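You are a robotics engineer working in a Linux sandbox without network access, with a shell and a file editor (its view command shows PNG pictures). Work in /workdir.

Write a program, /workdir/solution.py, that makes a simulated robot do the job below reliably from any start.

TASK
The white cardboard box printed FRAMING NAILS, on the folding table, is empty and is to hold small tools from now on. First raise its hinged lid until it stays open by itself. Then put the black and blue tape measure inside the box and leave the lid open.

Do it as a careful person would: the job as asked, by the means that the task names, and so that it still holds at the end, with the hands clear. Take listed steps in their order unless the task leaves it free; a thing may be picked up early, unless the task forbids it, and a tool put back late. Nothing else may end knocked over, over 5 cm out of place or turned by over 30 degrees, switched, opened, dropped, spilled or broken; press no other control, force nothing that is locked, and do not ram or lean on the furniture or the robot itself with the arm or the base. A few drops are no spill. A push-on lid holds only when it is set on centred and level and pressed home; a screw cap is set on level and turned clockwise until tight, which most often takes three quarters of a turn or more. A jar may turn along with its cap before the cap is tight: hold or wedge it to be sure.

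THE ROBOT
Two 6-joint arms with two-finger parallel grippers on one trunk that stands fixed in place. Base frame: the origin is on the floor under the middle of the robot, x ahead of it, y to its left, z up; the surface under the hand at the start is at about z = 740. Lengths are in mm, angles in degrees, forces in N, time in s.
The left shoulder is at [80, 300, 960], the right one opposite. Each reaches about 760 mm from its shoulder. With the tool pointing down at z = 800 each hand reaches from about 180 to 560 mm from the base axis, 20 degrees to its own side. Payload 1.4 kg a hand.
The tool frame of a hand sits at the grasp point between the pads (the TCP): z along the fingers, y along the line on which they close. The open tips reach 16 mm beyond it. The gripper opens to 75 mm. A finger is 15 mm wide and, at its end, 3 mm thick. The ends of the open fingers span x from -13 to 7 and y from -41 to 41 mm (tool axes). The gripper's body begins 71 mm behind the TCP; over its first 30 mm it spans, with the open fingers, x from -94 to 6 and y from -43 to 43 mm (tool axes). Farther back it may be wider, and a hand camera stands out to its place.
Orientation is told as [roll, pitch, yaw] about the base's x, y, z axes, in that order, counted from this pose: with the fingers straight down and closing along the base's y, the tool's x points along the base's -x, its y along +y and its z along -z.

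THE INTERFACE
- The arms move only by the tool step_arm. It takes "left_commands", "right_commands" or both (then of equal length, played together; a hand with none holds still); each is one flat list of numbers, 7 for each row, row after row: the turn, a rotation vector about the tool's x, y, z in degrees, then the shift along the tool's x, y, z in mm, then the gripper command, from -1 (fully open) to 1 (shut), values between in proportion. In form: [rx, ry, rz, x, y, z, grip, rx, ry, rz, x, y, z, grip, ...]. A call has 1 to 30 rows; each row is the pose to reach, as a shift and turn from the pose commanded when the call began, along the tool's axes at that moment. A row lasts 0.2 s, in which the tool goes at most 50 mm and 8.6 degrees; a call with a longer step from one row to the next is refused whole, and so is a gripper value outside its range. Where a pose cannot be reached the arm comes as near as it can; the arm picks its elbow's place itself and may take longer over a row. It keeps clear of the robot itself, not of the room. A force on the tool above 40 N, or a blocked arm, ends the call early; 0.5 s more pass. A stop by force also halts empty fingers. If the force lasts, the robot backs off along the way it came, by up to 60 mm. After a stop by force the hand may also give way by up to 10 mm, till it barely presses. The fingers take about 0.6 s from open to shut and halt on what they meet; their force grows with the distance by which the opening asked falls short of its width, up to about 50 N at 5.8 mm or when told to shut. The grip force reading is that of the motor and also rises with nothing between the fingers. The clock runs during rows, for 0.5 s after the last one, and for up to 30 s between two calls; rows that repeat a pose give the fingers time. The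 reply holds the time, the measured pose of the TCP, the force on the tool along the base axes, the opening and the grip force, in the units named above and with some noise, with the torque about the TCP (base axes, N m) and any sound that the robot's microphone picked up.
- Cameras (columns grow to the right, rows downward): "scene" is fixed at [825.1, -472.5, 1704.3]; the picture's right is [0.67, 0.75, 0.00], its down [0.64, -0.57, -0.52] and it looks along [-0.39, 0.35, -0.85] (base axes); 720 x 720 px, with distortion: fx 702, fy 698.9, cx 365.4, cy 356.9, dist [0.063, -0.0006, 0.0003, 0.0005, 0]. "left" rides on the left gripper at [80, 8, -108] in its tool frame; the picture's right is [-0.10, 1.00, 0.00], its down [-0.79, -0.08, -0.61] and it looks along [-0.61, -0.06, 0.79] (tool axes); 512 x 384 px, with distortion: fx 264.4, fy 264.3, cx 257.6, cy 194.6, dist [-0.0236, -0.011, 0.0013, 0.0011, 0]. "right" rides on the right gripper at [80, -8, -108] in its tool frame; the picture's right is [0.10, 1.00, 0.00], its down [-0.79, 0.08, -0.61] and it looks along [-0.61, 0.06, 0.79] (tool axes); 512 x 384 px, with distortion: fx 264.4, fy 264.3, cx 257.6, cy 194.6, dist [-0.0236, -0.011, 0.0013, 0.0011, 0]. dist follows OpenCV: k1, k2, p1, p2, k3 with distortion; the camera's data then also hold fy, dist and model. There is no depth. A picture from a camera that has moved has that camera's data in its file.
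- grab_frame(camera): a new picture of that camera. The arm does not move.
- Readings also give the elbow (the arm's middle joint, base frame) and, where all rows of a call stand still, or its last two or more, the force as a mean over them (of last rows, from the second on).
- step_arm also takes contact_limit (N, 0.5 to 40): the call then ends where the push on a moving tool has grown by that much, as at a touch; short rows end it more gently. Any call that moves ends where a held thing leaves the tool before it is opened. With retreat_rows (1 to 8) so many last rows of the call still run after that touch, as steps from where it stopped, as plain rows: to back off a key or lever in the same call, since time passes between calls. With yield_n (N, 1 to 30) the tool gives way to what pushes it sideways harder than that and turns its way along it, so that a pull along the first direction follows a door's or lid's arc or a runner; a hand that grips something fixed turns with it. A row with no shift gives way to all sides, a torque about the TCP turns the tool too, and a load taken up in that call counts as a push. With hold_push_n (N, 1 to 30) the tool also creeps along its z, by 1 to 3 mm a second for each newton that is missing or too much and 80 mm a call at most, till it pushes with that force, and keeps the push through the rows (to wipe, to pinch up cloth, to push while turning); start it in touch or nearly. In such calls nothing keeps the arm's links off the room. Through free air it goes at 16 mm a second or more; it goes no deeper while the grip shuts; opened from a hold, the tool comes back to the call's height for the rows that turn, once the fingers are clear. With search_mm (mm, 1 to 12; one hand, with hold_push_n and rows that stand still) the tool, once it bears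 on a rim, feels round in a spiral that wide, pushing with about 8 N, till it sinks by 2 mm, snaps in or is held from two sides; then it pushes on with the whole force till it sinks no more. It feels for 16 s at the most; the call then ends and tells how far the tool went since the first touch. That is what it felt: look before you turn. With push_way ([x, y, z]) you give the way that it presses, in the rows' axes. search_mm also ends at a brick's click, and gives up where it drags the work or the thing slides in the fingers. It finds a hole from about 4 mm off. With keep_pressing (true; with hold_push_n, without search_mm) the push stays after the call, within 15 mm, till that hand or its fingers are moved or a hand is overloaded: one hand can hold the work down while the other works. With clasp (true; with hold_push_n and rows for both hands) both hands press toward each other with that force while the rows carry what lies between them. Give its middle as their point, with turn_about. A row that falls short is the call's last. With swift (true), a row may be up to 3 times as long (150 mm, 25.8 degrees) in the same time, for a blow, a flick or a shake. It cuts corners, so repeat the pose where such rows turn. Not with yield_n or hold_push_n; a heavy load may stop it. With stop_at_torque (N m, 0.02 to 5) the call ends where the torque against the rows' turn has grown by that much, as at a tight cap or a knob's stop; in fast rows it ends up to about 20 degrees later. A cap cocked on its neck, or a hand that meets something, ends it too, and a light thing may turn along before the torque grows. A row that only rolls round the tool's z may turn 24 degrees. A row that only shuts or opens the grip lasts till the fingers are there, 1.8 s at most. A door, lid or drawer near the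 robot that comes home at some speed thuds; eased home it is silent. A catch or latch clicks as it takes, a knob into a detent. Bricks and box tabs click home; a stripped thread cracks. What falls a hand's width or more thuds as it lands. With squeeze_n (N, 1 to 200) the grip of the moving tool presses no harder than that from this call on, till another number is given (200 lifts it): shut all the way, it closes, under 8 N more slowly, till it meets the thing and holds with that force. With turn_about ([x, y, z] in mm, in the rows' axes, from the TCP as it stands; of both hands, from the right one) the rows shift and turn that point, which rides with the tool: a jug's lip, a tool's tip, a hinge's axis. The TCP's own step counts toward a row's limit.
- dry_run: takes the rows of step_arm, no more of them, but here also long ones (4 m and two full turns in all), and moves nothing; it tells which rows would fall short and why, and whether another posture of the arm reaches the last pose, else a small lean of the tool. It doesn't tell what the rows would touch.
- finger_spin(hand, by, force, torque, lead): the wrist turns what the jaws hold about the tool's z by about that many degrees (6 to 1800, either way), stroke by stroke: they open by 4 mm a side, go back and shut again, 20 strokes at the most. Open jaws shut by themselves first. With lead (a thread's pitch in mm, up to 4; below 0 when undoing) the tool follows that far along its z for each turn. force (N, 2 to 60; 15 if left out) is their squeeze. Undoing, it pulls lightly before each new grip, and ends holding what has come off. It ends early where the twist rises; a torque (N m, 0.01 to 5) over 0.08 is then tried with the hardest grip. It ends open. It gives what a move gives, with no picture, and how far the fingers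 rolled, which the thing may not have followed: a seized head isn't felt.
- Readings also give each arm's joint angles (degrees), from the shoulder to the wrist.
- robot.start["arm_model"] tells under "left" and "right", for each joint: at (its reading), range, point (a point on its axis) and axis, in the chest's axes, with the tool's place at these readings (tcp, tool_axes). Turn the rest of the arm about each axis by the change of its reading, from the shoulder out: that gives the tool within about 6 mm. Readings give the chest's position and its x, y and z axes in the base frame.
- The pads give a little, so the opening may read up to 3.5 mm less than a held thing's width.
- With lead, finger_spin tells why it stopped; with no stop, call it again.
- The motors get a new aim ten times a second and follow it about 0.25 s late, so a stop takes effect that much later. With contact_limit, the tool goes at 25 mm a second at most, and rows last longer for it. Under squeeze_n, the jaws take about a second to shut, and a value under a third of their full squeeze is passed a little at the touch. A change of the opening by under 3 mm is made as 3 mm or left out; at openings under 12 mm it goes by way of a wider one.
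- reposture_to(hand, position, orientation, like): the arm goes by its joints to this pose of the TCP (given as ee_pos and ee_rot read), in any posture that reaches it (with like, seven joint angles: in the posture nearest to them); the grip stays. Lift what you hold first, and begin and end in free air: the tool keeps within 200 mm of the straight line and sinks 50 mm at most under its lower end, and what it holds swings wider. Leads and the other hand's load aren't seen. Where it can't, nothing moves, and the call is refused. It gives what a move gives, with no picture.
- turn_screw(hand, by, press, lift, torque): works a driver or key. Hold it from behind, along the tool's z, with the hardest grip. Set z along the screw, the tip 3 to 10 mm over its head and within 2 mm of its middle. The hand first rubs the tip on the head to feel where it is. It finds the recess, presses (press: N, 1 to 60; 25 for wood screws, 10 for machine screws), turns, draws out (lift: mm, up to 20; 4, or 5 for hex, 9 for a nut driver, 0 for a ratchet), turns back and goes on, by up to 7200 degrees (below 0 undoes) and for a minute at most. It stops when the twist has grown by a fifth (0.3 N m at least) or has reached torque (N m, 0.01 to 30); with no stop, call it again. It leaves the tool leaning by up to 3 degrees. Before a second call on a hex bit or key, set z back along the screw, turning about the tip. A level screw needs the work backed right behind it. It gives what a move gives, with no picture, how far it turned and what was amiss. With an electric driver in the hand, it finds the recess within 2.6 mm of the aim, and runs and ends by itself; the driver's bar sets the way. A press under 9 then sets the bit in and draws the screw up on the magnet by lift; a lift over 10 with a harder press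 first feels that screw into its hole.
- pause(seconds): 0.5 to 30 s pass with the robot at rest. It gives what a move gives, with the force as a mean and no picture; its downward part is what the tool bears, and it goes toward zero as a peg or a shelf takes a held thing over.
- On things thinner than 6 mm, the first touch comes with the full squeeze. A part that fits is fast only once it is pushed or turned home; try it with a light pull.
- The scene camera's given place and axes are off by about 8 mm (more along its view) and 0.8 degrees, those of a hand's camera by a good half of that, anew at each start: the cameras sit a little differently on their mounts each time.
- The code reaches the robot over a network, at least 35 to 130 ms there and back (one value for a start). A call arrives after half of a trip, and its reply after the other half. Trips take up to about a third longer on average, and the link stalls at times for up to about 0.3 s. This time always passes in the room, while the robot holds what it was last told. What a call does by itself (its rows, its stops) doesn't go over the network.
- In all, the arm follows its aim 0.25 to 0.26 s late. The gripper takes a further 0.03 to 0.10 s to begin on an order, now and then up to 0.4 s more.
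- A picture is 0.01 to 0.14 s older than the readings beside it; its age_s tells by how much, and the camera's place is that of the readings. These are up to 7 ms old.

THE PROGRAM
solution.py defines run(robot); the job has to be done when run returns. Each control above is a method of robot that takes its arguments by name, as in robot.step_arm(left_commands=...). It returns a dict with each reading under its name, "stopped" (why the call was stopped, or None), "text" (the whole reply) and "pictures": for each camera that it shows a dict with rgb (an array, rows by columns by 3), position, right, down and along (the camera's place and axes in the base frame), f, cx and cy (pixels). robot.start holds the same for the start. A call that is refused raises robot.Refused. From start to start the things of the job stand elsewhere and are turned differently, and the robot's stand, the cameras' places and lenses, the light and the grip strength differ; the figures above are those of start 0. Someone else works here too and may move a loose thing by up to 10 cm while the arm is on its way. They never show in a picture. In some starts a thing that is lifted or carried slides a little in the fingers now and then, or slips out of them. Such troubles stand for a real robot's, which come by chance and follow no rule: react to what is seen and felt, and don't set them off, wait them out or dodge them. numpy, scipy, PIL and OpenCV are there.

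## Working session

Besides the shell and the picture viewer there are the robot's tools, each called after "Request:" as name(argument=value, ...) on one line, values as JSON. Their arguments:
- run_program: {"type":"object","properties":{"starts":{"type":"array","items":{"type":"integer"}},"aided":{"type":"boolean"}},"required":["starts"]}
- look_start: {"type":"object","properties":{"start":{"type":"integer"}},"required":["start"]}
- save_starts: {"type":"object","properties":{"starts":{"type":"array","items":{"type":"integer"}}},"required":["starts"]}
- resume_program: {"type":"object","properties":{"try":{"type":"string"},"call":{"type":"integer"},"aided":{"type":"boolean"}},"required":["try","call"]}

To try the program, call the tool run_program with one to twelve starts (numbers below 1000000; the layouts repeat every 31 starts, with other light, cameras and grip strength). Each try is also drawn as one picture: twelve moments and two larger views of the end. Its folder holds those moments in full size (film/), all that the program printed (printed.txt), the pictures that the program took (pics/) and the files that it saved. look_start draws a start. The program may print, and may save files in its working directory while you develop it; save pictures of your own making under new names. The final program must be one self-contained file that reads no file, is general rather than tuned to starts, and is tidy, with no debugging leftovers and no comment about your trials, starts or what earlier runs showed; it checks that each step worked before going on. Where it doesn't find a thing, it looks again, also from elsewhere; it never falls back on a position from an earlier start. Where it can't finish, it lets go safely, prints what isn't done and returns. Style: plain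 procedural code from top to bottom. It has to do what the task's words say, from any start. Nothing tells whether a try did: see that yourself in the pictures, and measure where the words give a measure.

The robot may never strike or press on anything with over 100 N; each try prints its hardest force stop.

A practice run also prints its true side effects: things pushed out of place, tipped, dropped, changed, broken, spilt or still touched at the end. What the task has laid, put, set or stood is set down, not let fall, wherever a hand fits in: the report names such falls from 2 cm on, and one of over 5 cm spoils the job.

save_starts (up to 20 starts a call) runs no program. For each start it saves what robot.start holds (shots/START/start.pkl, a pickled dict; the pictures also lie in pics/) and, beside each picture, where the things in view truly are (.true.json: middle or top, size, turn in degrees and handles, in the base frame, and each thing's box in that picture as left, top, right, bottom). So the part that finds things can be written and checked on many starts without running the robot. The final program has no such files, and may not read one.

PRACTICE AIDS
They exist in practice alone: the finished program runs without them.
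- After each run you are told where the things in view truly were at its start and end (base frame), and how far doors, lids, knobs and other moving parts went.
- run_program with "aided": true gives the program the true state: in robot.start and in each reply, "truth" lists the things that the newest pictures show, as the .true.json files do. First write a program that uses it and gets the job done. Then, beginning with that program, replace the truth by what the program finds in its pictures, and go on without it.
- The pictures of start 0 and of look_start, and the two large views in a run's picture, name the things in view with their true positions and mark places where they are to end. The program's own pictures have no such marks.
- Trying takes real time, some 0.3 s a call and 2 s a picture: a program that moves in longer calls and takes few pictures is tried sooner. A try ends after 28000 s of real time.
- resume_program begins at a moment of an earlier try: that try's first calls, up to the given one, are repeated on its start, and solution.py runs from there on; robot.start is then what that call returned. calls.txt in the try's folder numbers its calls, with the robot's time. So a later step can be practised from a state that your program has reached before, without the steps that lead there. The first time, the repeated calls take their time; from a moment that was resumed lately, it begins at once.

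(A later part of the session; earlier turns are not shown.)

Request:
run_program(starts=[512,513,514,515,516,517,518,519,520,521,522,523])

```text
start 512: the program ran to its end; ended at 94 s after 46 calls; force stops 0; side effects: none; picture: runs/038_start512/film.png
truly, at the start (base frame, mm): framing nail box lid middle [484.0, 139.0, 826.0], turned to -0.0 degrees (shut 0.0, open 125.0); tape measure middle [224.0, 311.0, 773.0], turned 93.0 degrees; framing nail box middle [484.0, 138.0, 782.0], turned -165.0 degrees; blue water beaker middle [343.0, 612.0, 870.0], turned 135.0 degrees; two-inch lag screw middle [659.0, 529.0, 831.0], turned 47.0 degrees; two-inch lag screw middle [621.0, 571.0, 831.0], turned 49.0 degrees; three-inch lag screw middle [620.0, 548.0, 750.0], turned 141.0 degrees; hammer middle [279.0, 520.0, 756.0], turned 139.0 degrees; short lag screw tub middle [651.0, 573.0, 856.0], turned 132.0 degrees; two-inch lag screw middle [649.0, 565.0, 831.0], turned -136.0 degrees; short lag screw tub lid middle [654.0, 576.0, 897.0], turned to -0.0 degrees (shut 0.0, open 115.0); long lag screw tub lid middle [653.0, 576.0, 816.0], turned to -0.0 degrees (shut 0.0, open 115.0); three-inch lag screw middle [648.0, 560.0, 750.0], turned -37.0 degrees; long lag screw tub middle [651.0, 573.0, 775.0], turned 139.0 degrees; three-inch lag screw middle [661.0, 591.0, 750.0], turned -20.0 degrees; contractor bag box middle [774.0, 484.0, 800.0], turned 135.0 degrees
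truly, at the end (base frame, mm): framing nail box lid middle [517.0, 18.0, 895.0], turned to 120.2 degrees (shut 0.0, open 125.0); tape measure middle [468.0, 131.0, 776.0], turned -165.0 degrees; blue water beaker middle [343.0, 612.0, 870.0], turned 135.0 degrees; hammer middle [279.0, 520.0, 756.0], turned 139.0 degrees; two-inch lag screw middle [621.0, 571.0, 831.0], turned 49.0 degrees
truly, parts that move: framing nail box lid turns from 0 (shut) to 125 (open) degrees: -0 at the start, -0 to 120.2 on the way, 120.2 at the end; short lag screw tub lid turns from 0 (shut) to 115 (open) degrees: -0 at the start, -0 to -0 on the way, -0 at the end; long lag screw tub lid turns from 0 (shut) to 115 (open) degrees: -0 at the start, -0 to -0 on the way, -0 at the end; black tool case lid turns from 0 (shut) to 115 (open) degrees: -0 at the start, -0 to -0 on the way, -0 at the end
The lid is open and the tape measure is in the box.

start 513: the program ran to its end; ended at 160 s after 75 calls; force stops 0; side effects: none; picture: runs/038_start513/film.png
truly, at the start (base frame, mm): framing nail box lid middle [465.0, -186.0, 826.0], turned to -0.0 degrees (shut 0.0, open 125.0); tape measure middle [439.0, 174.0, 773.0], turned -97.0 degrees; framing nail box middle [465.0, -184.0, 782.0], turned 13.0 degrees; hammer middle [565.0, 170.0, 756.0], turned 94.0 degrees; battery charger middle [375.0, 520.0, 779.0], turned 98.0 degrees; blue water beaker middle [675.0, 190.0, 870.0], turned 90.0 degrees; battery pack middle [539.0, 553.0, 766.0], turned 110.0 degrees; black tool case lid middle [618.0, -605.0, 933.0], turned to -0.0 degrees (shut 0.0, open 115.0); black tool case middle [615.0, -605.0, 832.0], turned 87.0 degrees; ear defenders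 middle [690.0, 500.0, 781.0], turned 170.0 degrees
truly, at the end (base frame, mm): framing nail box lid middle [437.0, -58.0, 896.0], turned to 119.1 degrees (shut 0.0, open 125.0); tape measure middle [471.0, -163.0, 776.0], turned 92.0 degrees; battery charger middle [375.0, 520.0, 779.0], turned 98.0 degrees; battery pack middle [539.0, 553.0, 766.0], turned 110.0 degrees; black tool case lid middle [618.0, -605.0, 933.0], turned to -0.0 degrees (shut 0.0, open 115.0)
truly, parts that move: framing nail box lid turns from 0 (shut) to 125 (open) degrees: -0 at the start, -0 to 119.1 on the way, 119.1 at the end; black tool case lid turns from 0 (shut) to 115 (open) degrees: -0 at the start, -0 to -0 on the way, -0 at the end; short lag screw tub lid turns from 0 (shut) to 115 (open) degrees: -0 at the start, -0 to -0 on the way, -0 at the end; long lag screw tub lid turns from 0 (shut) to 115 (open) degrees: -0 at the start, -0 to -0 on the way, -0 at the end
The lid is open and the tape measure is in the box.

start 514: the program ran to its end; ended at 104 s after 45 calls; force stops 0; side effects: none; picture: runs/038_start514/film.png
truly, at the start (base frame, mm): framing nail box lid middle [383.0, -89.0, 826.0], turned to -0.0 degrees (shut 0.0, open 125.0); tape measure middle [372.0, 211.0, 773.0], turned -160.0 degrees; hammer middle [565.0, 270.0, 756.0], turned 94.0 degrees; framing nail box middle [382.0, -90.0, 782.0], turned 114.0 degrees; blue water beaker middle [675.0, 290.0, 870.0], turned 90.0 degrees; black tool case lid middle [618.0, -505.0, 933.0], turned to -0.0 degrees (shut 0.0, open 115.0); black tool case middle [615.0, -505.0, 832.0], turned 87.0 degrees; battery charger middle [375.0, 620.0, 779.0], turned 98.0 degrees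; battery pack middle [539.0, 653.0, 766.0], turned 110.0 degrees; level rest block middle [750.0, -505.0, 784.0], turned 91.0 degrees
truly, at the end (base frame, mm): framing nail box lid middle [266.0, -144.0, 896.0], turned to 118.1 degrees (shut 0.0, open 125.0); tape measure middle [369.0, -80.0, 776.0], turned 104.0 degrees; framing nail box inside top [375.0, -95.0, 743.0], turned 114.0 degrees; black tool case lid middle [618.0, -505.0, 933.0], turned to -0.0 degrees (shut 0.0, open 115.0); black tool case middle [615.0, -505.0, 832.0], turned 87.0 degrees
truly, parts that move: framing nail box lid turns from 0 (shut) to 125 (open) degrees: -0 at the start, -0 to 118.1 on the way, 118.1 at the end; black tool case lid turns from 0 (shut) to 115 (open) degrees: -0 at the start, -0 to -0 on the way, -0 at the end
The lid is open and the tape measure is in the box.

start 515: the program ran to its end; ended at 112 s after 62 calls; force stops 0; side effects: none; picture: runs/038_start515/film.png
truly, at the start (base frame, mm): framing nail box lid middle [426.0, -101.0, 826.0], turned to -0.0 degrees (shut 0.0, open 125.0); tape measure middle [438.0, 155.0, 773.0], turned 29.0 degrees; hammer middle [565.0, 220.0, 756.0], turned 94.0 degrees; framing nail box middle [427.0, -100.0, 782.0], turned -22.0 degrees; blue water beaker middle [675.0, 240.0, 870.0], turned 90.0 degrees; battery charger middle [375.0, 570.0, 779.0], turned 98.0 degrees; black tool case lid middle [618.0, -555.0, 933.0], turned to -0.0 degrees (shut 0.0, open 115.0); black tool case middle [615.0, -555.0, 832.0], turned 87.0 degrees; battery pack middle [539.0, 603.0, 766.0], turned 110.0 degrees; ear defenders middle [690.0, 550.0, 781.0], turned 170.0 degrees; level rest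 block middle [750.0, -555.0, 784.0], turned 91.0 degrees
truly, at the end (base frame, mm): framing nail box lid middle [474.0, 13.0, 895.0], turned to 119.5 degrees (shut 0.0, open 125.0); tape measure middle [395.0, -73.0, 776.0], turned -25.0 degrees; framing nail box inside top [427.0, -99.0, 743.0], turned -22.0 degrees; black tool case lid middle [618.0, -555.0, 933.0], turned to -0.0 degrees (shut 0.0, open 115.0); black tool case middle [615.0, -555.0, 832.0], turned 87.0 degrees
truly, parts that move: framing nail box lid turns from 0 (shut) to 125 (open) degrees: -0 at the start, -0 to 119.5 on the way, 119.5 at the end; black tool case lid turns from 0 (shut) to 115 (open) degrees: -0 at the start, -0 to -0 on the way, -0 at the end; short lag screw tub lid turns from 0 (shut) to 115 (open) degrees: -0 at the start, -0 to -0 on the way, -0 at the end; long lag screw tub lid turns from 0 (shut) to 115 (open) degrees: -0 at the start, -0 to -0 on the way, -0 at the end
The lid is open and the tape measure is in the box.

start 516: the program ran to its end; ended at 170 s after 78 calls; force stops 0; side effects: none; picture: runs/038_start516/film.png
truly, at the start (base frame, mm): framing nail box lid middle [537.0, -201.0, 826.0], turned to -0.0 degrees (shut 0.0, open 125.0); tape measure middle [455.0, 136.0, 773.0], turned 70.0 degrees; framing nail box middle [537.0, -199.0, 782.0], turned 0.0 degrees; hammer middle [565.0, 170.0, 756.0], turned 94.0 degrees; battery charger middle [375.0, 520.0, 779.0], turned 98.0 degrees; blue water beaker middle [675.0, 190.0, 870.0], turned 90.0 degrees; battery pack middle [539.0, 553.0, 766.0], turned 110.0 degrees; black tool case lid middle [618.0, -605.0, 933.0], turned to -0.0 degrees (shut 0.0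, open 115.0); black tool case middle [615.0, -605.0, 832.0], turned 87.0 degrees; ear defenders middle [690.0, 500.0, 781.0], turned 170.0 degrees
truly, at the end (base frame, mm): framing nail box lid middle [537.0, -75.0, 895.0], turned to 120.2 degrees (shut 0.0, open 125.0); tape measure middle [536.0, -188.0, 776.0], turned -109.0 degrees; framing nail box inside top [537.0, -198.0, 743.0], turned 0.0 degrees; battery charger middle [375.0, 520.0, 779.0], turned 98.0 degrees; battery pack middle [539.0, 553.0, 766.0], turned 110.0 degrees; black tool case lid middle [618.0, -605.0, 933.0], turned to -0.0 degrees (shut 0.0, open 115.0)
truly, parts that move: framing nail box lid turns from 0 (shut) to 125 (open) degrees: -0 at the start, -0 to 120.2 on the way, 120.2 at the end; black tool case lid turns from 0 (shut) to 115 (open) degrees: -0 at the start, -0 to -0 on the way, -0 at the end; short lag screw tub lid turns from 0 (shut) to 115 (open) degrees: -0 at the start, -0 to -0 on the way, -0 at the end; long lag screw tub lid turns from 0 (shut) to 115 (open) degrees: -0 at the start, -0 to -0 on the way, -0 at the end
The lid is open and the tape measure is in the box.

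start 517: the program ran to its end; ended at 101 s after 49 calls; force stops 1, the hardest at 40 N; side effects: none; picture: runs/038_start517/film.png
truly, at the start (base frame, mm): framing nail box lid middle [466.0, -124.0, 826.0], turned to -0.0 degrees (shut 0.0, open 125.0); tape measure middle [659.0, 164.0, 773.0], turned 34.0 degrees; framing nail box middle [465.0, -126.0, 782.0], turned 156.0 degrees; black tool case lid middle [363.0, -582.0, 933.0], turned to -0.0 degrees (shut 0.0, open 115.0); black tool case middle [361.0, -580.0, 832.0], turned 42.0 degrees; spirit level middle [460.0, -672.0, 854.0], turned 46.0 degrees; level rest block middle [456.0, -675.0, 784.0], turned 46.0 degrees; battery pack middle [608.0, -669.0, 790.0], turned -45.0 degrees
truly, at the end (base frame, mm): framing nail box lid middle [416.0, -239.0, 896.0], turned to 118.6 degrees (shut 0.0, open 125.0); tape measure middle [423.0, -104.0, 776.0], turned -30.0 degrees; framing nail box inside top [465.0, -130.0, 743.0], turned 156.0 degrees; black tool case lid middle [363.0, -582.0, 933.0], turned to -0.0 degrees (shut 0.0, open 115.0); black tool case middle [361.0, -580.0, 832.0], turned 42.0 degrees; lag screw case lid middle [143.0, -759.0, 1012.0], turned to -0.0 degrees (shut 0.0, open 115.0); lag screw case middle [141.0, -757.0, 963.0], turned 41.0 degrees; cordless drill chuck middle [337.0, -795.0, 950.0], turned to 0.0 degrees (shut 0.0, open 360.0); spirit level middle [460.0, -672.0, 854.0], turned 46.0 degrees; parts organiser lid middle [126.0, -790.0, 916.0], turned to -0.0 degrees (shut 0.0, open 115.0); level rest block middle [456.0, -675.0, 784.0], turned 46.0 degrees; parts organiser middle [124.0, -788.0, 825.0], turned 48.0 degrees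; cordless drill trigger middle [318.0, -879.0, 901.0], slid to -0.0 (shut 0.0, open 8.0)
truly, parts that move: framing nail box lid turns from 0 (shut) to 125 (open) degrees: -0 at the start, -0 to 118.6 on the way, 118.6 at the end; black tool case lid turns from 0 (shut) to 115 (open) degrees: -0 at the start, -0 to -0 on the way, -0 at the end; lag screw case lid turns from 0 (shut) to 115 (open) degrees: -0 at the start, -0 to -0 on the way, -0 at the end; cordless drill chuck turns from 0 (shut) to 360 (open) degrees: 0 at the start, 0 to 0 on the way, 0 at the end; parts organiser lid turns from 0 (shut) to 115 (open) degrees: -0 at the start, -0 to -0 on the way, -0 at the end; cordless drill trigger slides from 0 (shut) to 8 (open) mm: -0 at the start, -0 to -0 on the way, -0 at the end
The lid is open and the tape measure is in the box.

start 518: the program ran to its end; ended at 89 s after 43 calls; force stops 0; side effects: none; picture: runs/038_start518/film.png
truly, at the start (base frame, mm): framing nail box lid middle [482.0, 149.0, 826.0], turned to -0.0 degrees (shut 0.0, open 125.0); tape measure middle [232.0, 232.0, 773.0], turned 72.0 degrees; framing nail box middle [482.0, 147.0, 782.0], turned 172.0 degrees; blue water beaker middle [378.0, 576.0, 870.0], turned 135.0 degrees; hammer middle [315.0, 484.0, 756.0], turned 139.0 degrees; two-inch lag screw middle [656.0, 536.0, 831.0], turned 49.0 degrees; two-inch lag screw middle [694.0, 494.0, 831.0], turned 47.0 degrees; three-inch lag screw middle [655.0, 513.0, 750.0], turned 141.0 degrees; short lag screw tub middle [686.0, 537.0, 856.0], turned 132.0 degrees; two-inch lag screw middle [684.0, 530.0, 831.0], turned -136.0 degrees; short lag screw tub lid middle [689.0, 540.0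, 897.0], turned to -0.0 degrees (shut 0.0, open 115.0); long lag screw tub lid middle [689.0, 541.0, 816.0], turned to -0.0 degrees (shut 0.0, open 115.0); three-inch lag screw middle [683.0, 524.0, 750.0], turned -37.0 degrees; long lag screw tub middle [686.0, 537.0, 775.0], turned 139.0 degrees; three-inch lag screw middle [696.0, 555.0, 750.0], turned -20.0 degrees; contractor bag box middle [810.0, 449.0, 800.0], turned 135.0 degrees
truly, at the end (base frame, mm): framing nail box lid middle [465.0, 27.0, 896.0], turned to 119.2 degrees (shut 0.0, open 125.0); tape measure middle [463.0, 153.0, 776.0], turned -16.0 degrees; blue water beaker middle [378.0, 576.0, 870.0], turned 135.0 degrees; hammer middle [315.0, 484.0, 756.0], turned 139.0 degrees; battery charger middle [-67.0, 598.0, 779.0], turned 143.0 degrees; battery pack middle [26.0, 737.0, 766.0], turned 155.0 degrees
truly, parts that move: framing nail box lid turns from 0 (shut) to 125 (open) degrees: -0 at the start, -0 to 119.2 on the way, 119.2 at the end; short lag screw tub lid turns from 0 (shut) to 115 (open) degrees: -0 at the start, -0 to -0 on the way, -0 at the end; long lag screw tub lid turns from 0 (shut) to 115 (open) degrees: -0 at the start, -0 to -0 on the way, -0 at the end
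The lid is open and the tape measure is in the box.

start 519: the program ran to its end; ended at 196 s after 100 calls; force stops 0; side effects: none; picture: runs/038_start519/film.png
truly, at the start (base frame, mm): framing nail box lid middle [585.0, -124.0, 826.0], turned to -0.0 degrees (shut 0.0, open 125.0); tape measure middle [436.0, 313.0, 773.0], turned -82.0 degrees; hammer middle [565.0, 270.0, 756.0], turned 94.0 degrees; blue water beaker middle [675.0, 290.0, 870.0], turned 90.0 degrees; framing nail box middle [584.0, -125.0, 782.0], turned 142.0 degrees; black tool case lid middle [618.0, -505.0, 933.0], turned to -0.0 degrees (shut 0.0, open 115.0); black tool case middle [615.0, -505.0, 832.0], turned 87.0 degrees; battery charger middle [375.0, 620.0, 779.0], turned 98.0 degrees; battery pack middle [539.0, 653.0, 766.0], turned 110.0 degrees; spirit level middle [750.0, -500.0, 854.0], turned 91.0 degrees; level rest block middle [750.0, -505.0, 784.0], turned 91.0 degrees
truly, at the end (base frame, mm): framing nail box lid middle [509.0, -222.0, 896.0], turned to 119.0 degrees (shut 0.0, open 125.0); tape measure middle [553.0, -115.0, 776.0], turned 160.0 degrees; battery charger middle [375.0, 620.0, 779.0], turned 98.0 degrees; black tool case lid middle [618.0, -505.0, 933.0], turned to -0.0 degrees (shut 0.0, open 115.0); black tool case middle [615.0, -505.0, 832.0], turned 87.0 degrees
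truly, parts that move: framing nail box lid turns from 0 (shut) to 125 (open) degrees: -0 at the start, -0 to 119 on the way, 119 at the end; black tool case lid turns from 0 (shut) to 115 (open) degrees: -0 at the start, -0 to -0 on the way, -0 at the end; short lag screw tub lid turns from 0 (shut) to 115 (open) degrees: -0 at the start, -0 to -0 on the way, -0 at the end; long lag screw tub lid turns from 0 (shut) to 115 (open) degrees: -0 at the start, -0 to -0 on the way, -0 at the end
The lid is open and the tape measure is in the box.

start 520: the program ran to its end; ended at 105 s after 58 calls; force stops 0; side effects: none; picture: runs/038_start520/film.png
truly, at the start (base frame, mm): framing nail box lid middle [601.0, -163.0, 826.0], turned to -0.0 degrees (shut 0.0, open 125.0); tape measure middle [432.0, 16.0, 773.0], turned -11.0 degrees; hammer middle [565.0, 170.0, 756.0], turned 94.0 degrees; battery charger middle [375.0, 520.0, 779.0], turned 98.0 degrees; framing nail box middle [602.0, -164.0, 782.0], turned -139.0 degrees; blue water beaker middle [675.0, 190.0, 870.0], turned 90.0 degrees; battery pack middle [539.0, 553.0, 766.0], turned 110.0 degrees; black tool case middle [615.0, -605.0, 832.0], turned 87.0 degrees; ear defenders middle [690.0, 500.0, 781.0], turned 170.0 degrees
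truly, at the end (base frame, mm): framing nail box lid middle [684.0, -256.0, 897.0], turned to 117.4 degrees (shut 0.0, open 125.0); tape measure middle [586.0, -182.0, 776.0], turned -28.0 degrees; battery charger middle [375.0, 520.0, 779.0], turned 98.0 degrees; battery pack middle [539.0, 553.0, 766.0], turned 110.0 degrees; black tool case lid middle [618.0, -605.0, 933.0], turned to -0.0 degrees (shut 0.0, open 115.0)
truly, parts that move: framing nail box lid turns from 0 (shut) to 125 (open) degrees: -0 at the start, -0 to 117.4 on the way, 117.4 at the end; black tool case lid turns from 0 (shut) to 115 (open) degrees: -0 at the start, -0 to -0 on the way, -0 at the end; short lag screw tub lid turns from 0 (shut) to 115 (open) degrees: -0 at the start, -0 to -0 on the way, -0 at the end; long lag screw tub lid turns from 0 (shut) to 115 (open) degrees: -0 at the start, -0 to -0 on the way, -0 at the end
The lid is open and the tape measure is in the box.

start 521: the program ran to its end; ended at 154 s after 72 calls; force stops 0; side effects: none; picture: runs/038_start521/film.png
truly, at the start (base frame, mm): framing nail box lid middle [503.0, -184.0, 826.0], turned to -0.0 degrees (shut 0.0, open 125.0); tape measure middle [305.0, 9.0, 773.0], turned 22.0 degrees; framing nail box middle [503.0, -182.0, 782.0], turned -15.0 degrees; hammer middle [565.0, 170.0, 756.0], turned 94.0 degrees; battery charger middle [375.0, 520.0, 779.0], turned 98.0 degrees; blue water beaker middle [675.0, 190.0, 870.0], turned 90.0 degrees; battery pack middle [539.0, 553.0, 766.0], turned 110.0 degrees; black tool case middle [615.0, -605.0, 832.0], turned 87.0 degrees; ear defenders middle [690.0, 500.0, 781.0], turned 170.0 degrees
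truly, at the end (base frame, mm): framing nail box lid middle [536.0, -63.0, 895.0], turned to 119.9 degrees (shut 0.0, open 125.0); tape measure middle [497.0, -178.0, 776.0], turned -92.0 degrees; framing nail box inside top [504.0, -181.0, 743.0], turned -15.0 degrees; battery charger middle [375.0, 520.0, 779.0], turned 98.0 degrees; black tool case lid middle [618.0, -605.0, 933.0], turned to -0.0 degrees (shut 0.0, open 115.0)
truly, parts that move: framing nail box lid turns from 0 (shut) to 125 (open) degrees: -0 at the start, -0 to 119.9 on the way, 119.9 at the end; black tool case lid turns from 0 (shut) to 115 (open) degrees: -0 at the start, -0 to -0 on the way, -0 at the end; short lag screw tub lid turns from 0 (shut) to 115 (open) degrees: -0 at the start, -0 to -0 on the way, -0 at the end; long lag screw tub lid turns from 0 (shut) to 115 (open) degrees: -0 at the start, -0 to -0 on the way, -0 at the end
The lid is open and the tape measure is in the box.

start 522: the program ran to its end; ended at 107 s after 47 calls; force stops 0; side effects: none; picture: runs/038_start522/film.png
truly, at the start (base frame, mm): framing nail box lid middle [432.0, -192.0, 826.0], turned to -0.0 degrees (shut 0.0, open 125.0); tape measure middle [416.0, 153.0, 773.0], turned -12.0 degrees; framing nail box middle [431.0, -193.0, 782.0], turned 124.0 degrees; hammer middle [565.0, 170.0, 756.0], turned 94.0 degrees; battery charger middle [375.0, 520.0, 779.0], turned 98.0 degrees; blue water beaker middle [675.0, 190.0, 870.0], turned 90.0 degrees; battery pack middle [539.0, 553.0, 766.0], turned 110.0 degrees; black tool case lid middle [618.0, -605.0, 933.0], turned to -0.0 degrees (shut 0.0, open 115.0); black tool case middle [615.0, -605.0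, 832.0], turned 87.0 degrees; ear defenders middle [690.0, 500.0, 781.0], turned 170.0 degrees
truly, at the end (base frame, mm): framing nail box lid middle [328.0, -264.0, 895.0], turned to 120.5 degrees (shut 0.0, open 125.0); tape measure middle [459.0, -220.0, 776.0], turned 91.0 degrees; framing nail box inside top [431.0, -199.0, 743.0], turned 122.0 degrees; black tool case lid middle [618.0, -605.0, 933.0], turned to -0.0 degrees (shut 0.0, open 115.0); framing nail box middle [431.0, -199.0, 782.0], turned 122.0 degrees
truly, parts that move: framing nail box lid turns from 0 (shut) to 125 (open) degrees: -0 at the start, -0 to 120.5 on the way, 120.5 at the end; black tool case lid turns from 0 (shut) to 115 (open) degrees: -0 at the start, -0 to -0 on the way, -0 at the end; short lag screw tub lid turns from 0 (shut) to 115 (open) degrees: -0 at the start, -0 to -0 on the way, -0 at the end; long lag screw tub lid turns from 0 (shut) to 115 (open) degrees: -0 at the start, -0 to -0 on the way, -0 at the end
The lid is open and the tape measure is in the box.

start 523: the program ran to its end; ended at 145 s after 65 calls; force stops 0; side effects: none; picture: runs/038_start523/film.png
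truly, at the start (base frame, mm): framing nail box lid middle [469.0, -199.0, 826.0], turned to -0.0 degrees (shut 0.0, open 125.0); tape measure middle [260.0, -3.0, 773.0], turned -55.0 degrees; framing nail box middle [470.0, -200.0, 782.0], turned -155.0 degrees; hammer middle [515.0, 120.0, 756.0], turned 94.0 degrees; battery charger middle [325.0, 470.0, 779.0], turned 98.0 degrees; battery pack middle [489.0, 503.0, 766.0], turned 110.0 degrees; blue water beaker middle [625.0, 140.0, 870.0], turned 90.0 degrees; ear defenders middle [640.0, 450.0, 781.0], turned 170.0 degrees; black tool case lid middle [568.0, -655.0, 933.0], turned to -0.0 degrees (shut 0.0, open 115.0); black tool case middle [565.0, -655.0, 832.0], turned 87.0 degrees; two-inch lag screw middle [790.0, -142.0, 831.0], turned 2.0 degrees; three-inch lag screw middle [776.0, -101.0, 750.0], turned 96.0 degrees; two-inch lag screw middle [793.0, -85.0, 831.0], turned 4.0 degrees
truly, at the end (base frame, mm): framing nail box lid middle [522.0, -308.0, 896.0], turned to 118.0 degrees (shut 0.0, open 125.0); tape measure middle [470.0, -195.0, 759.0], turned 120.0 degrees; framing nail box inside top [470.0, -200.0, 743.0], turned -155.0 degrees; battery charger middle [325.0, 470.0, 779.0], turned 98.0 degrees; battery pack middle [489.0, 503.0, 766.0], turned 110.0 degrees; black tool case lid middle [568.0, -655.0, 933.0], turned to -0.0 degrees (shut 0.0, open 115.0); black tool case middle [565.0, -655.0, 832.0], turned 87.0 degrees
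truly, parts that move: framing nail box lid turns from 0 (shut) to 125 (open) degrees: -0 at the start, -0 to 118 on the way, 118 at the end; black tool case lid turns from 0 (shut) to 115 (open) degrees: -0 at the start, -0 to -0 on the way, -0 at the end; short lag screw tub lid turns from 0 (shut) to 115 (open) degrees: -0 at the start, -0 to -0 on the way, -0 at the end; long lag screw tub lid turns from 0 (shut) to 115 (open) degrees: -0 at the start, -0 to -0 on the way, -0 at the end
The lid is open and the tape measure is in the box.
```

```bash
cd /workdir/runs; cat 038_start523/calls.txt | cut -c1-200; echo; cat 038_start517/calls.txt | cut -c1-220; ls 038_start517 038_start517/pics 038_start523/pics
```

```text
1 2.9 s step_arm
2 2.9 s grab_frame
3 6.4 s step_arm
4 6.5 s grab_frame
5 9.3 s step_arm
6 9.3 s grab_frame
7 12.6 s step_arm
8 12.7 s grab_frame
9 12.8 s grab_frame
10 26.9 s step_arm
11 27.0 s grab_frame
12 27.4 s grab_frame
13 28.7 s step_arm
14 29.9 s step_arm
15 29.9 s grab_frame
16 31.9 s step_arm
17 32.6 s step_arm
18 39.2 s step_arm
19 40.2 s step_arm
20 46.0 s step_arm
21 46.1 s grab_frame
22 55.1 s step_arm
23 55.2 s grab_frame
24 57.9 s step_arm
25 58.0 s grab_frame
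26 62.1 s step_arm
27 63.9 s step_arm
28 66.9 s step_arm
29 67.6 s step_arm
30 69.3 s step_arm
31 72.0 s step_arm
32 77.5 s step_arm
33 77.6 s grab_frame
34 89.5 s step_arm
35 91.6 s step_arm
36 91.7 s grab_frame
37 94.2 s step_arm
38 94.2 s grab_frame
39 96.8 s step_arm
40 96.9 s grab_frame
41 100.0 s step_arm
42 101.4 s step_arm
43 102.4 s step_arm
44 104.0 s step_arm
45 104.8 s step_arm
46 106.3 s step_arm
47 109.2 s step_arm
48 109.9 s step_arm
49 117.0 s step_arm
50 120.2 s step_arm
51 120.2 s grab_frame
52 126.2 s step_arm
53 127.0 s step_arm
54 127.8 s step_arm
55 128.5 s step_arm
56 129.3 s step_arm
57 130.1 s step_arm
58 130.8 s step_arm
59 131.6 s step_arm
60 134.0 s step_arm
61 136.7 s step_arm
62 138.6 s step_arm
63 138.7 s grab_frame
64 144.5 s step_arm
65 144.5 s grab_frame

1 3.2 s step_arm
2 3.2 s grab_frame
3 6.8 s step_arm
4 6.8 s grab_frame
5 9.7 s step_arm
6 9.8 s grab_frame
7 13.3 s step_arm
8 13.3 s grab_frame
9 13.5 s grab_frame
10 24.5 s step_arm
11 25.2 s step_arm
12 26.0 s step_arm
13 26.7 s step_arm
14 26.8 s grab_frame
15 27.2 s grab_frame
16 29.2 s step_arm
17 30.1 s step_arm
18 30.9 s step_arm
19 30.9 s grab_frame
20 33.0 s step_arm
21 39.3 s step_arm
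22 40.3 s step_arm
23 47.4 s step_arm
24 48.1 s step_arm
25 48.2 s grab_frame
26 56.5 s step_arm
27 56.6 s grab_frame
28 60.0 s step_arm
29 60.1 s grab_frame
30 64.6 s step_arm
31 66.4 s step_arm
32 68.5 s step_arm
33 69.6 s step_arm
34 70.8 s step_arm
35 75.3 s step_arm
36 76.1 s step_arm
37 76.1 s grab_frame
38 82.1 s step_arm
39 83.0 s step_arm
40 83.7 s step_arm
41 84.5 s step_arm
42 85.2 s step_arm
43 86.0 s step_arm
44 87.5 s step_arm
45 90.1 s step_arm
46 92.2 s step_arm
47 92.2 s grab_frame
48 100.6 s step_arm
49 100.7 s grab_frame
038_start517:
calls.txt
film
film.png
pics
printed.txt
solution.py

038_start517/pics:
000_left.json
000_left.png
000_right.json
000_right.png
000_scene.json
000_scene.png
002_right.json
002_right.png
005_right.json
005_right.png
007_left.json
007_left.png
010_left.json
010_left.png
011_scene.json
011_scene.png
017_left.json
017_left.png
018_scene.json
018_scene.png
022_scene.json
022_scene.png
030_scene.json
030_scene.png
033_left.json
033_left.png
035_left.json
035_left.png
046_scene.json
046_scene.png
058_left.json
058_left.png
061_scene.json
061_scene.png

038_start523/pics:
000_left.json
000_left.png
000_right.json
000_right.png
000_scene.json
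000_scene.png
002_right.json
002_right.png
005_right.json
005_right.png
007_left.json
007_left.png
010_left.json
010_left.png
011_scene.json
011_scene.png
014_right.json
014_right.png
015_scene.json
015_scene.png
018_scene.json
018_scene.png
026_scene.json
026_scene.png
029_right.json
029_right.png
031_right.json
031_right.png
042_scene.json
042_scene.png
046_right.json
046_right.png
048_right.json
048_right.png
051_right.json
051_right.png
065_scene.json
065_scene.png
079_right.json
079_right.png
082_scene.json
082_scene.png
```

View /workdir/runs/038_start523/film.png

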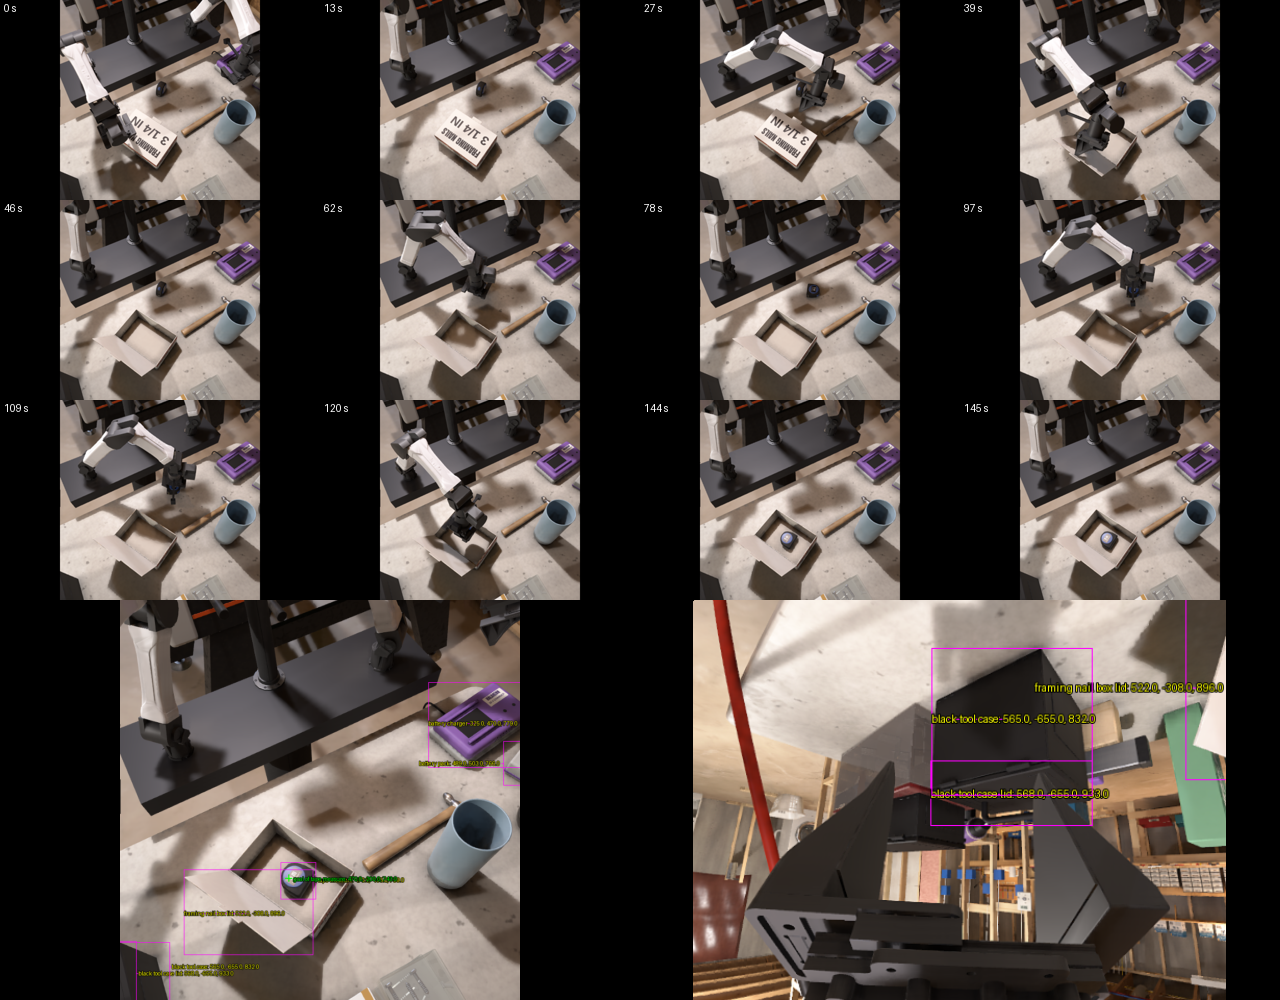

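View /workdir/runs/038_start517/film.png

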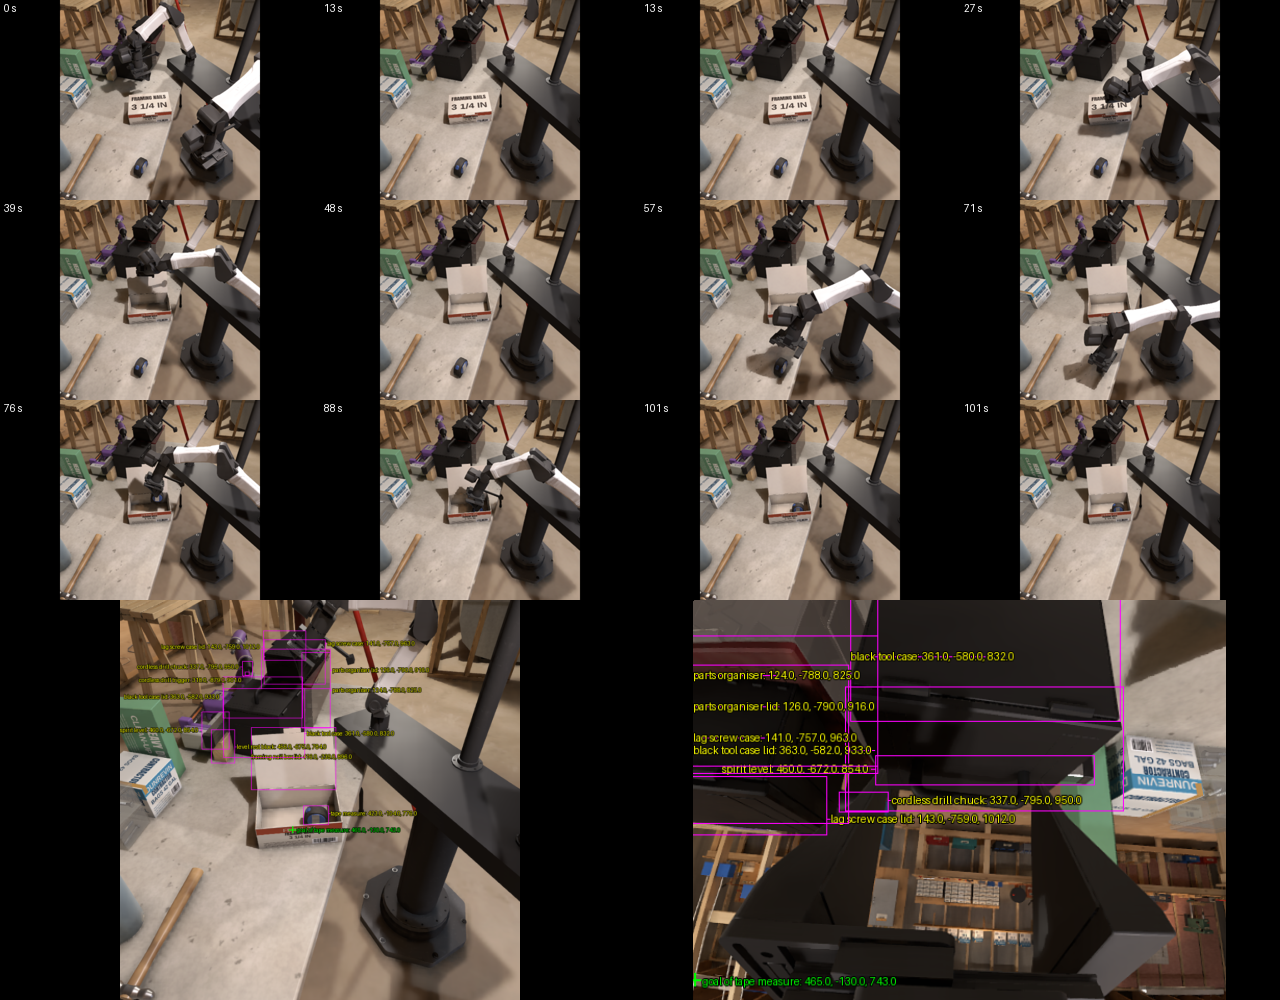

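```bash
cd /workdir/dev && cat src/e_move*; cat build.sh; ls /workdir/runs | tail -30
```

```text
# ---------------------------------------------------------------- moving

def note(world, reply):
    """Keep the newest readings."""
    for hand in HANDS:
        if hand + '_ee_pos' in reply:
            axes = Rotation.from_euler('xyz', reply[hand + '_ee_rot'], degrees=True).as_matrix() @ DOWN
            world['pose'][hand] = np.array(reply[hand + '_ee_pos'], float), axes
            world['opening'][hand] = float(reply[hand + '_opening'])
    world['reply'] = reply
    return reply


def corrected(world, camera, picture):
    """The picture with the arms' poses, and its camera put in its true place as far as that is known by now."""
    picture = dict(picture, poses=dict(world['pose']))
    if camera == 'scene':
        return dict(picture, position=picture['position'] + world['scene_shift'])
    if world['opening'][camera] > FULL_OPENING - 1:
        world['finger_match'][camera] += finger_match(dict(world['mount'][camera], rgb=picture['rgb']))
    error = MOUNT_ERRORS[world['finger_match'][camera].argmax()]
    return dict(picture, position=picture['position'] - world['pose'][camera][1] @ error)


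def snap(world, camera):
    picture = corrected(world, camera, note(world, world['robot'].grab_frame(camera=camera))['pictures'][camera])
    dbg_keep(world, camera, picture)
    return picture


def move(world, hand, poses, opening, step=25.0, rest=0, **limits):
    """Take the tool through the poses, leading each joint by its friction; tells whether it went without a stop."""
    way = [world['pose'][hand]]
    for position, axes in poses:
        last_position, last_axes = way[-1]
        twist = Rotation.from_matrix(last_axes.T @ axes).as_rotvec(degrees=True)
        count = int(max(np.linalg.norm(position - last_position) / step, np.linalg.norm(twist) / 6)) + 1
        way += [(last_position + share * (position - last_position),
                 last_axes @ Rotation.from_rotvec(share * twist, degrees=True).as_matrix())
                for share in np.arange(1, count + 1) / count]
    joints = joints_for(hand, *map(np.array, zip(*way + way[-1:] * rest)))[0]
    lead = [world['lead'][hand]]
    for change in np.diff(joints, axis=0):
        more = np.clip(3 * change, -JOINT_FRICTION, JOINT_FRICTION)
        lead.append(np.clip(lead[-1] + more, -JOINT_FRICTION, JOINT_FRICTION))
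    positions, axes, _ = arm_frames(hand, np.clip(joints + lead, JOINT_LOW, JOINT_HIGH))
    for first in range(0, len(joints) - 1, 30):
        part = slice(first + 1, first + 31)
        turns = Rotation.from_matrix(axes[first].T @ axes[part]).as_rotvec(degrees=True)
        rows = np.c_[turns, (positions[part] - positions[first]) @ axes[first],
                     np.full(len(turns), 1 - 2 * opening / FULL_OPENING)]
        try:
            reply = note(world, world['robot'].step_arm(**{hand + '_commands': rows.ravel().tolist()}, **limits))
        except world['robot'].Refused:
            dbg(world, hand, 'REFUSED %s' % np.round(rows, 1).tolist())
            return False
        world['lead'][hand] = np.zeros(6) if reply['stopped'] else lead[part][-1]
        if reply['stopped']:
            dbg(world, hand, 'STOP ' + str(reply['stopped']))
            return False
    return True


def settle(world, hand, pose, opening, within=2.0):
    """Make up for the sag and friction of the joints; tells whether the tool is about at the pose."""
    for _ in range(3):
        if np.linalg.norm(world['pose'][hand][0] - pose[0]) < within or not move(world, hand, [pose], opening):
            break
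    return np.linalg.norm(world['pose'][hand][0] - pose[0]) < 10


def travel(world, hand, pose, opening):
    """Go to a pose by a way that keeps clear of everything; tells whether the tool got there."""
    way = plan_way(world, hand, joints_for(hand, *pose)[0], max(opening, world['opening'][hand]))
    if way is None:
        dbg(world, hand, 'NO WAY')
        return False
    positions, axes, _ = arm_frames(hand, way)
    shifts, turns = np.linalg.norm(np.diff(positions, axis=0), axis=1), angle_between(axes[1:], axes[:-1])
    effort = np.r_[0, np.cumsum(np.maximum(shifts / 27, turns / 5.5) + 1e-6)]
    even = np.linspace(0, effort[-1], int(effort[-1]) + 2)[1:]
    positions, axes, _ = arm_frames(hand, np.stack([np.interp(even, effort, angles) for angles in way.T], 1))
    return move(world, hand, zip(positions, axes), opening, 30) and settle(world, hand, pose, opening, 5)


def folded(hand, swing, posture=(-25, 115, 55)):
    """The joint angles of an arm that is drawn in high over the table and swung out to its own side."""
    return np.array([np.sign(SHOULDERS[hand][1]) * swing, *posture, 0, 0], float)


def park(world, hand):
    """Fold the arm away, where it hides the least from the scene camera; tells whether it got there."""
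    joints = np.array([folded(hand, swing) for swing in (45, 30, 60, 15, 75, 90)]
                      + [folded(hand, swing, (lean, 75 - lean, 75)) for lean in (10, 30) for swing in (45, 30, 60, 15)])
    gap = clearance(world, hand, *arm_balls(hand, joints, FULL_OPENING), box_blocks(world['box']))
    cost = 0.06 * np.arange(len(joints)) + shortfall(gap, 5, 50)
    centres, radii = whole_arm(hand, joints)
    middle = box_middle(world['box']) if world['box'] else TABLE_MIDDLE
    for sight, size in ((middle, 190), (world['tape_seen_at'], 110)):
        ray, to_arm = sight - world['eye'], centres - world['eye']
        aside = np.linalg.norm(np.cross(to_arm, ray), axis=-1) - radii * np.linalg.norm(ray)
        cost += (np.maximum(size - (aside / np.linalg.norm(to_arm, axis=-1)).min(-1), 0) / 100) ** 2
    pose = world['parked'][hand] = arm_frames(hand, joints[cost.argmin()])[:2]
    return np.linalg.norm(world['pose'][hand][0] - pose[0]) < 15 or travel(world, hand, pose, FULL_OPENING)


def reach_out(world, hand, pose, opening):
    """Travel with one hand after the other has been put away."""
    park(world, other_hand(hand))
    return travel(world, hand, pose, opening)
cd /workdir/dev && cat src/[a-f]_*.py dbg.py $1 > ../solution.py && python -m py_compile ../solution.py && python -m pyflakes ../solution.py 2>/dev/null
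036_start411
036_start412
036_start413
036_start414
036_start415
036_start416
036_start417
036_start418
036_start419
036_start420
037_start421
037_start422
037_start423
037_start424
037_start425
037_start426
037_start427
037_start428
038_start512
038_start513
038_start514
038_start515
038_start516
038_start517
038_start518
038_start519
038_start520
038_start521
038_start522
038_start523
```

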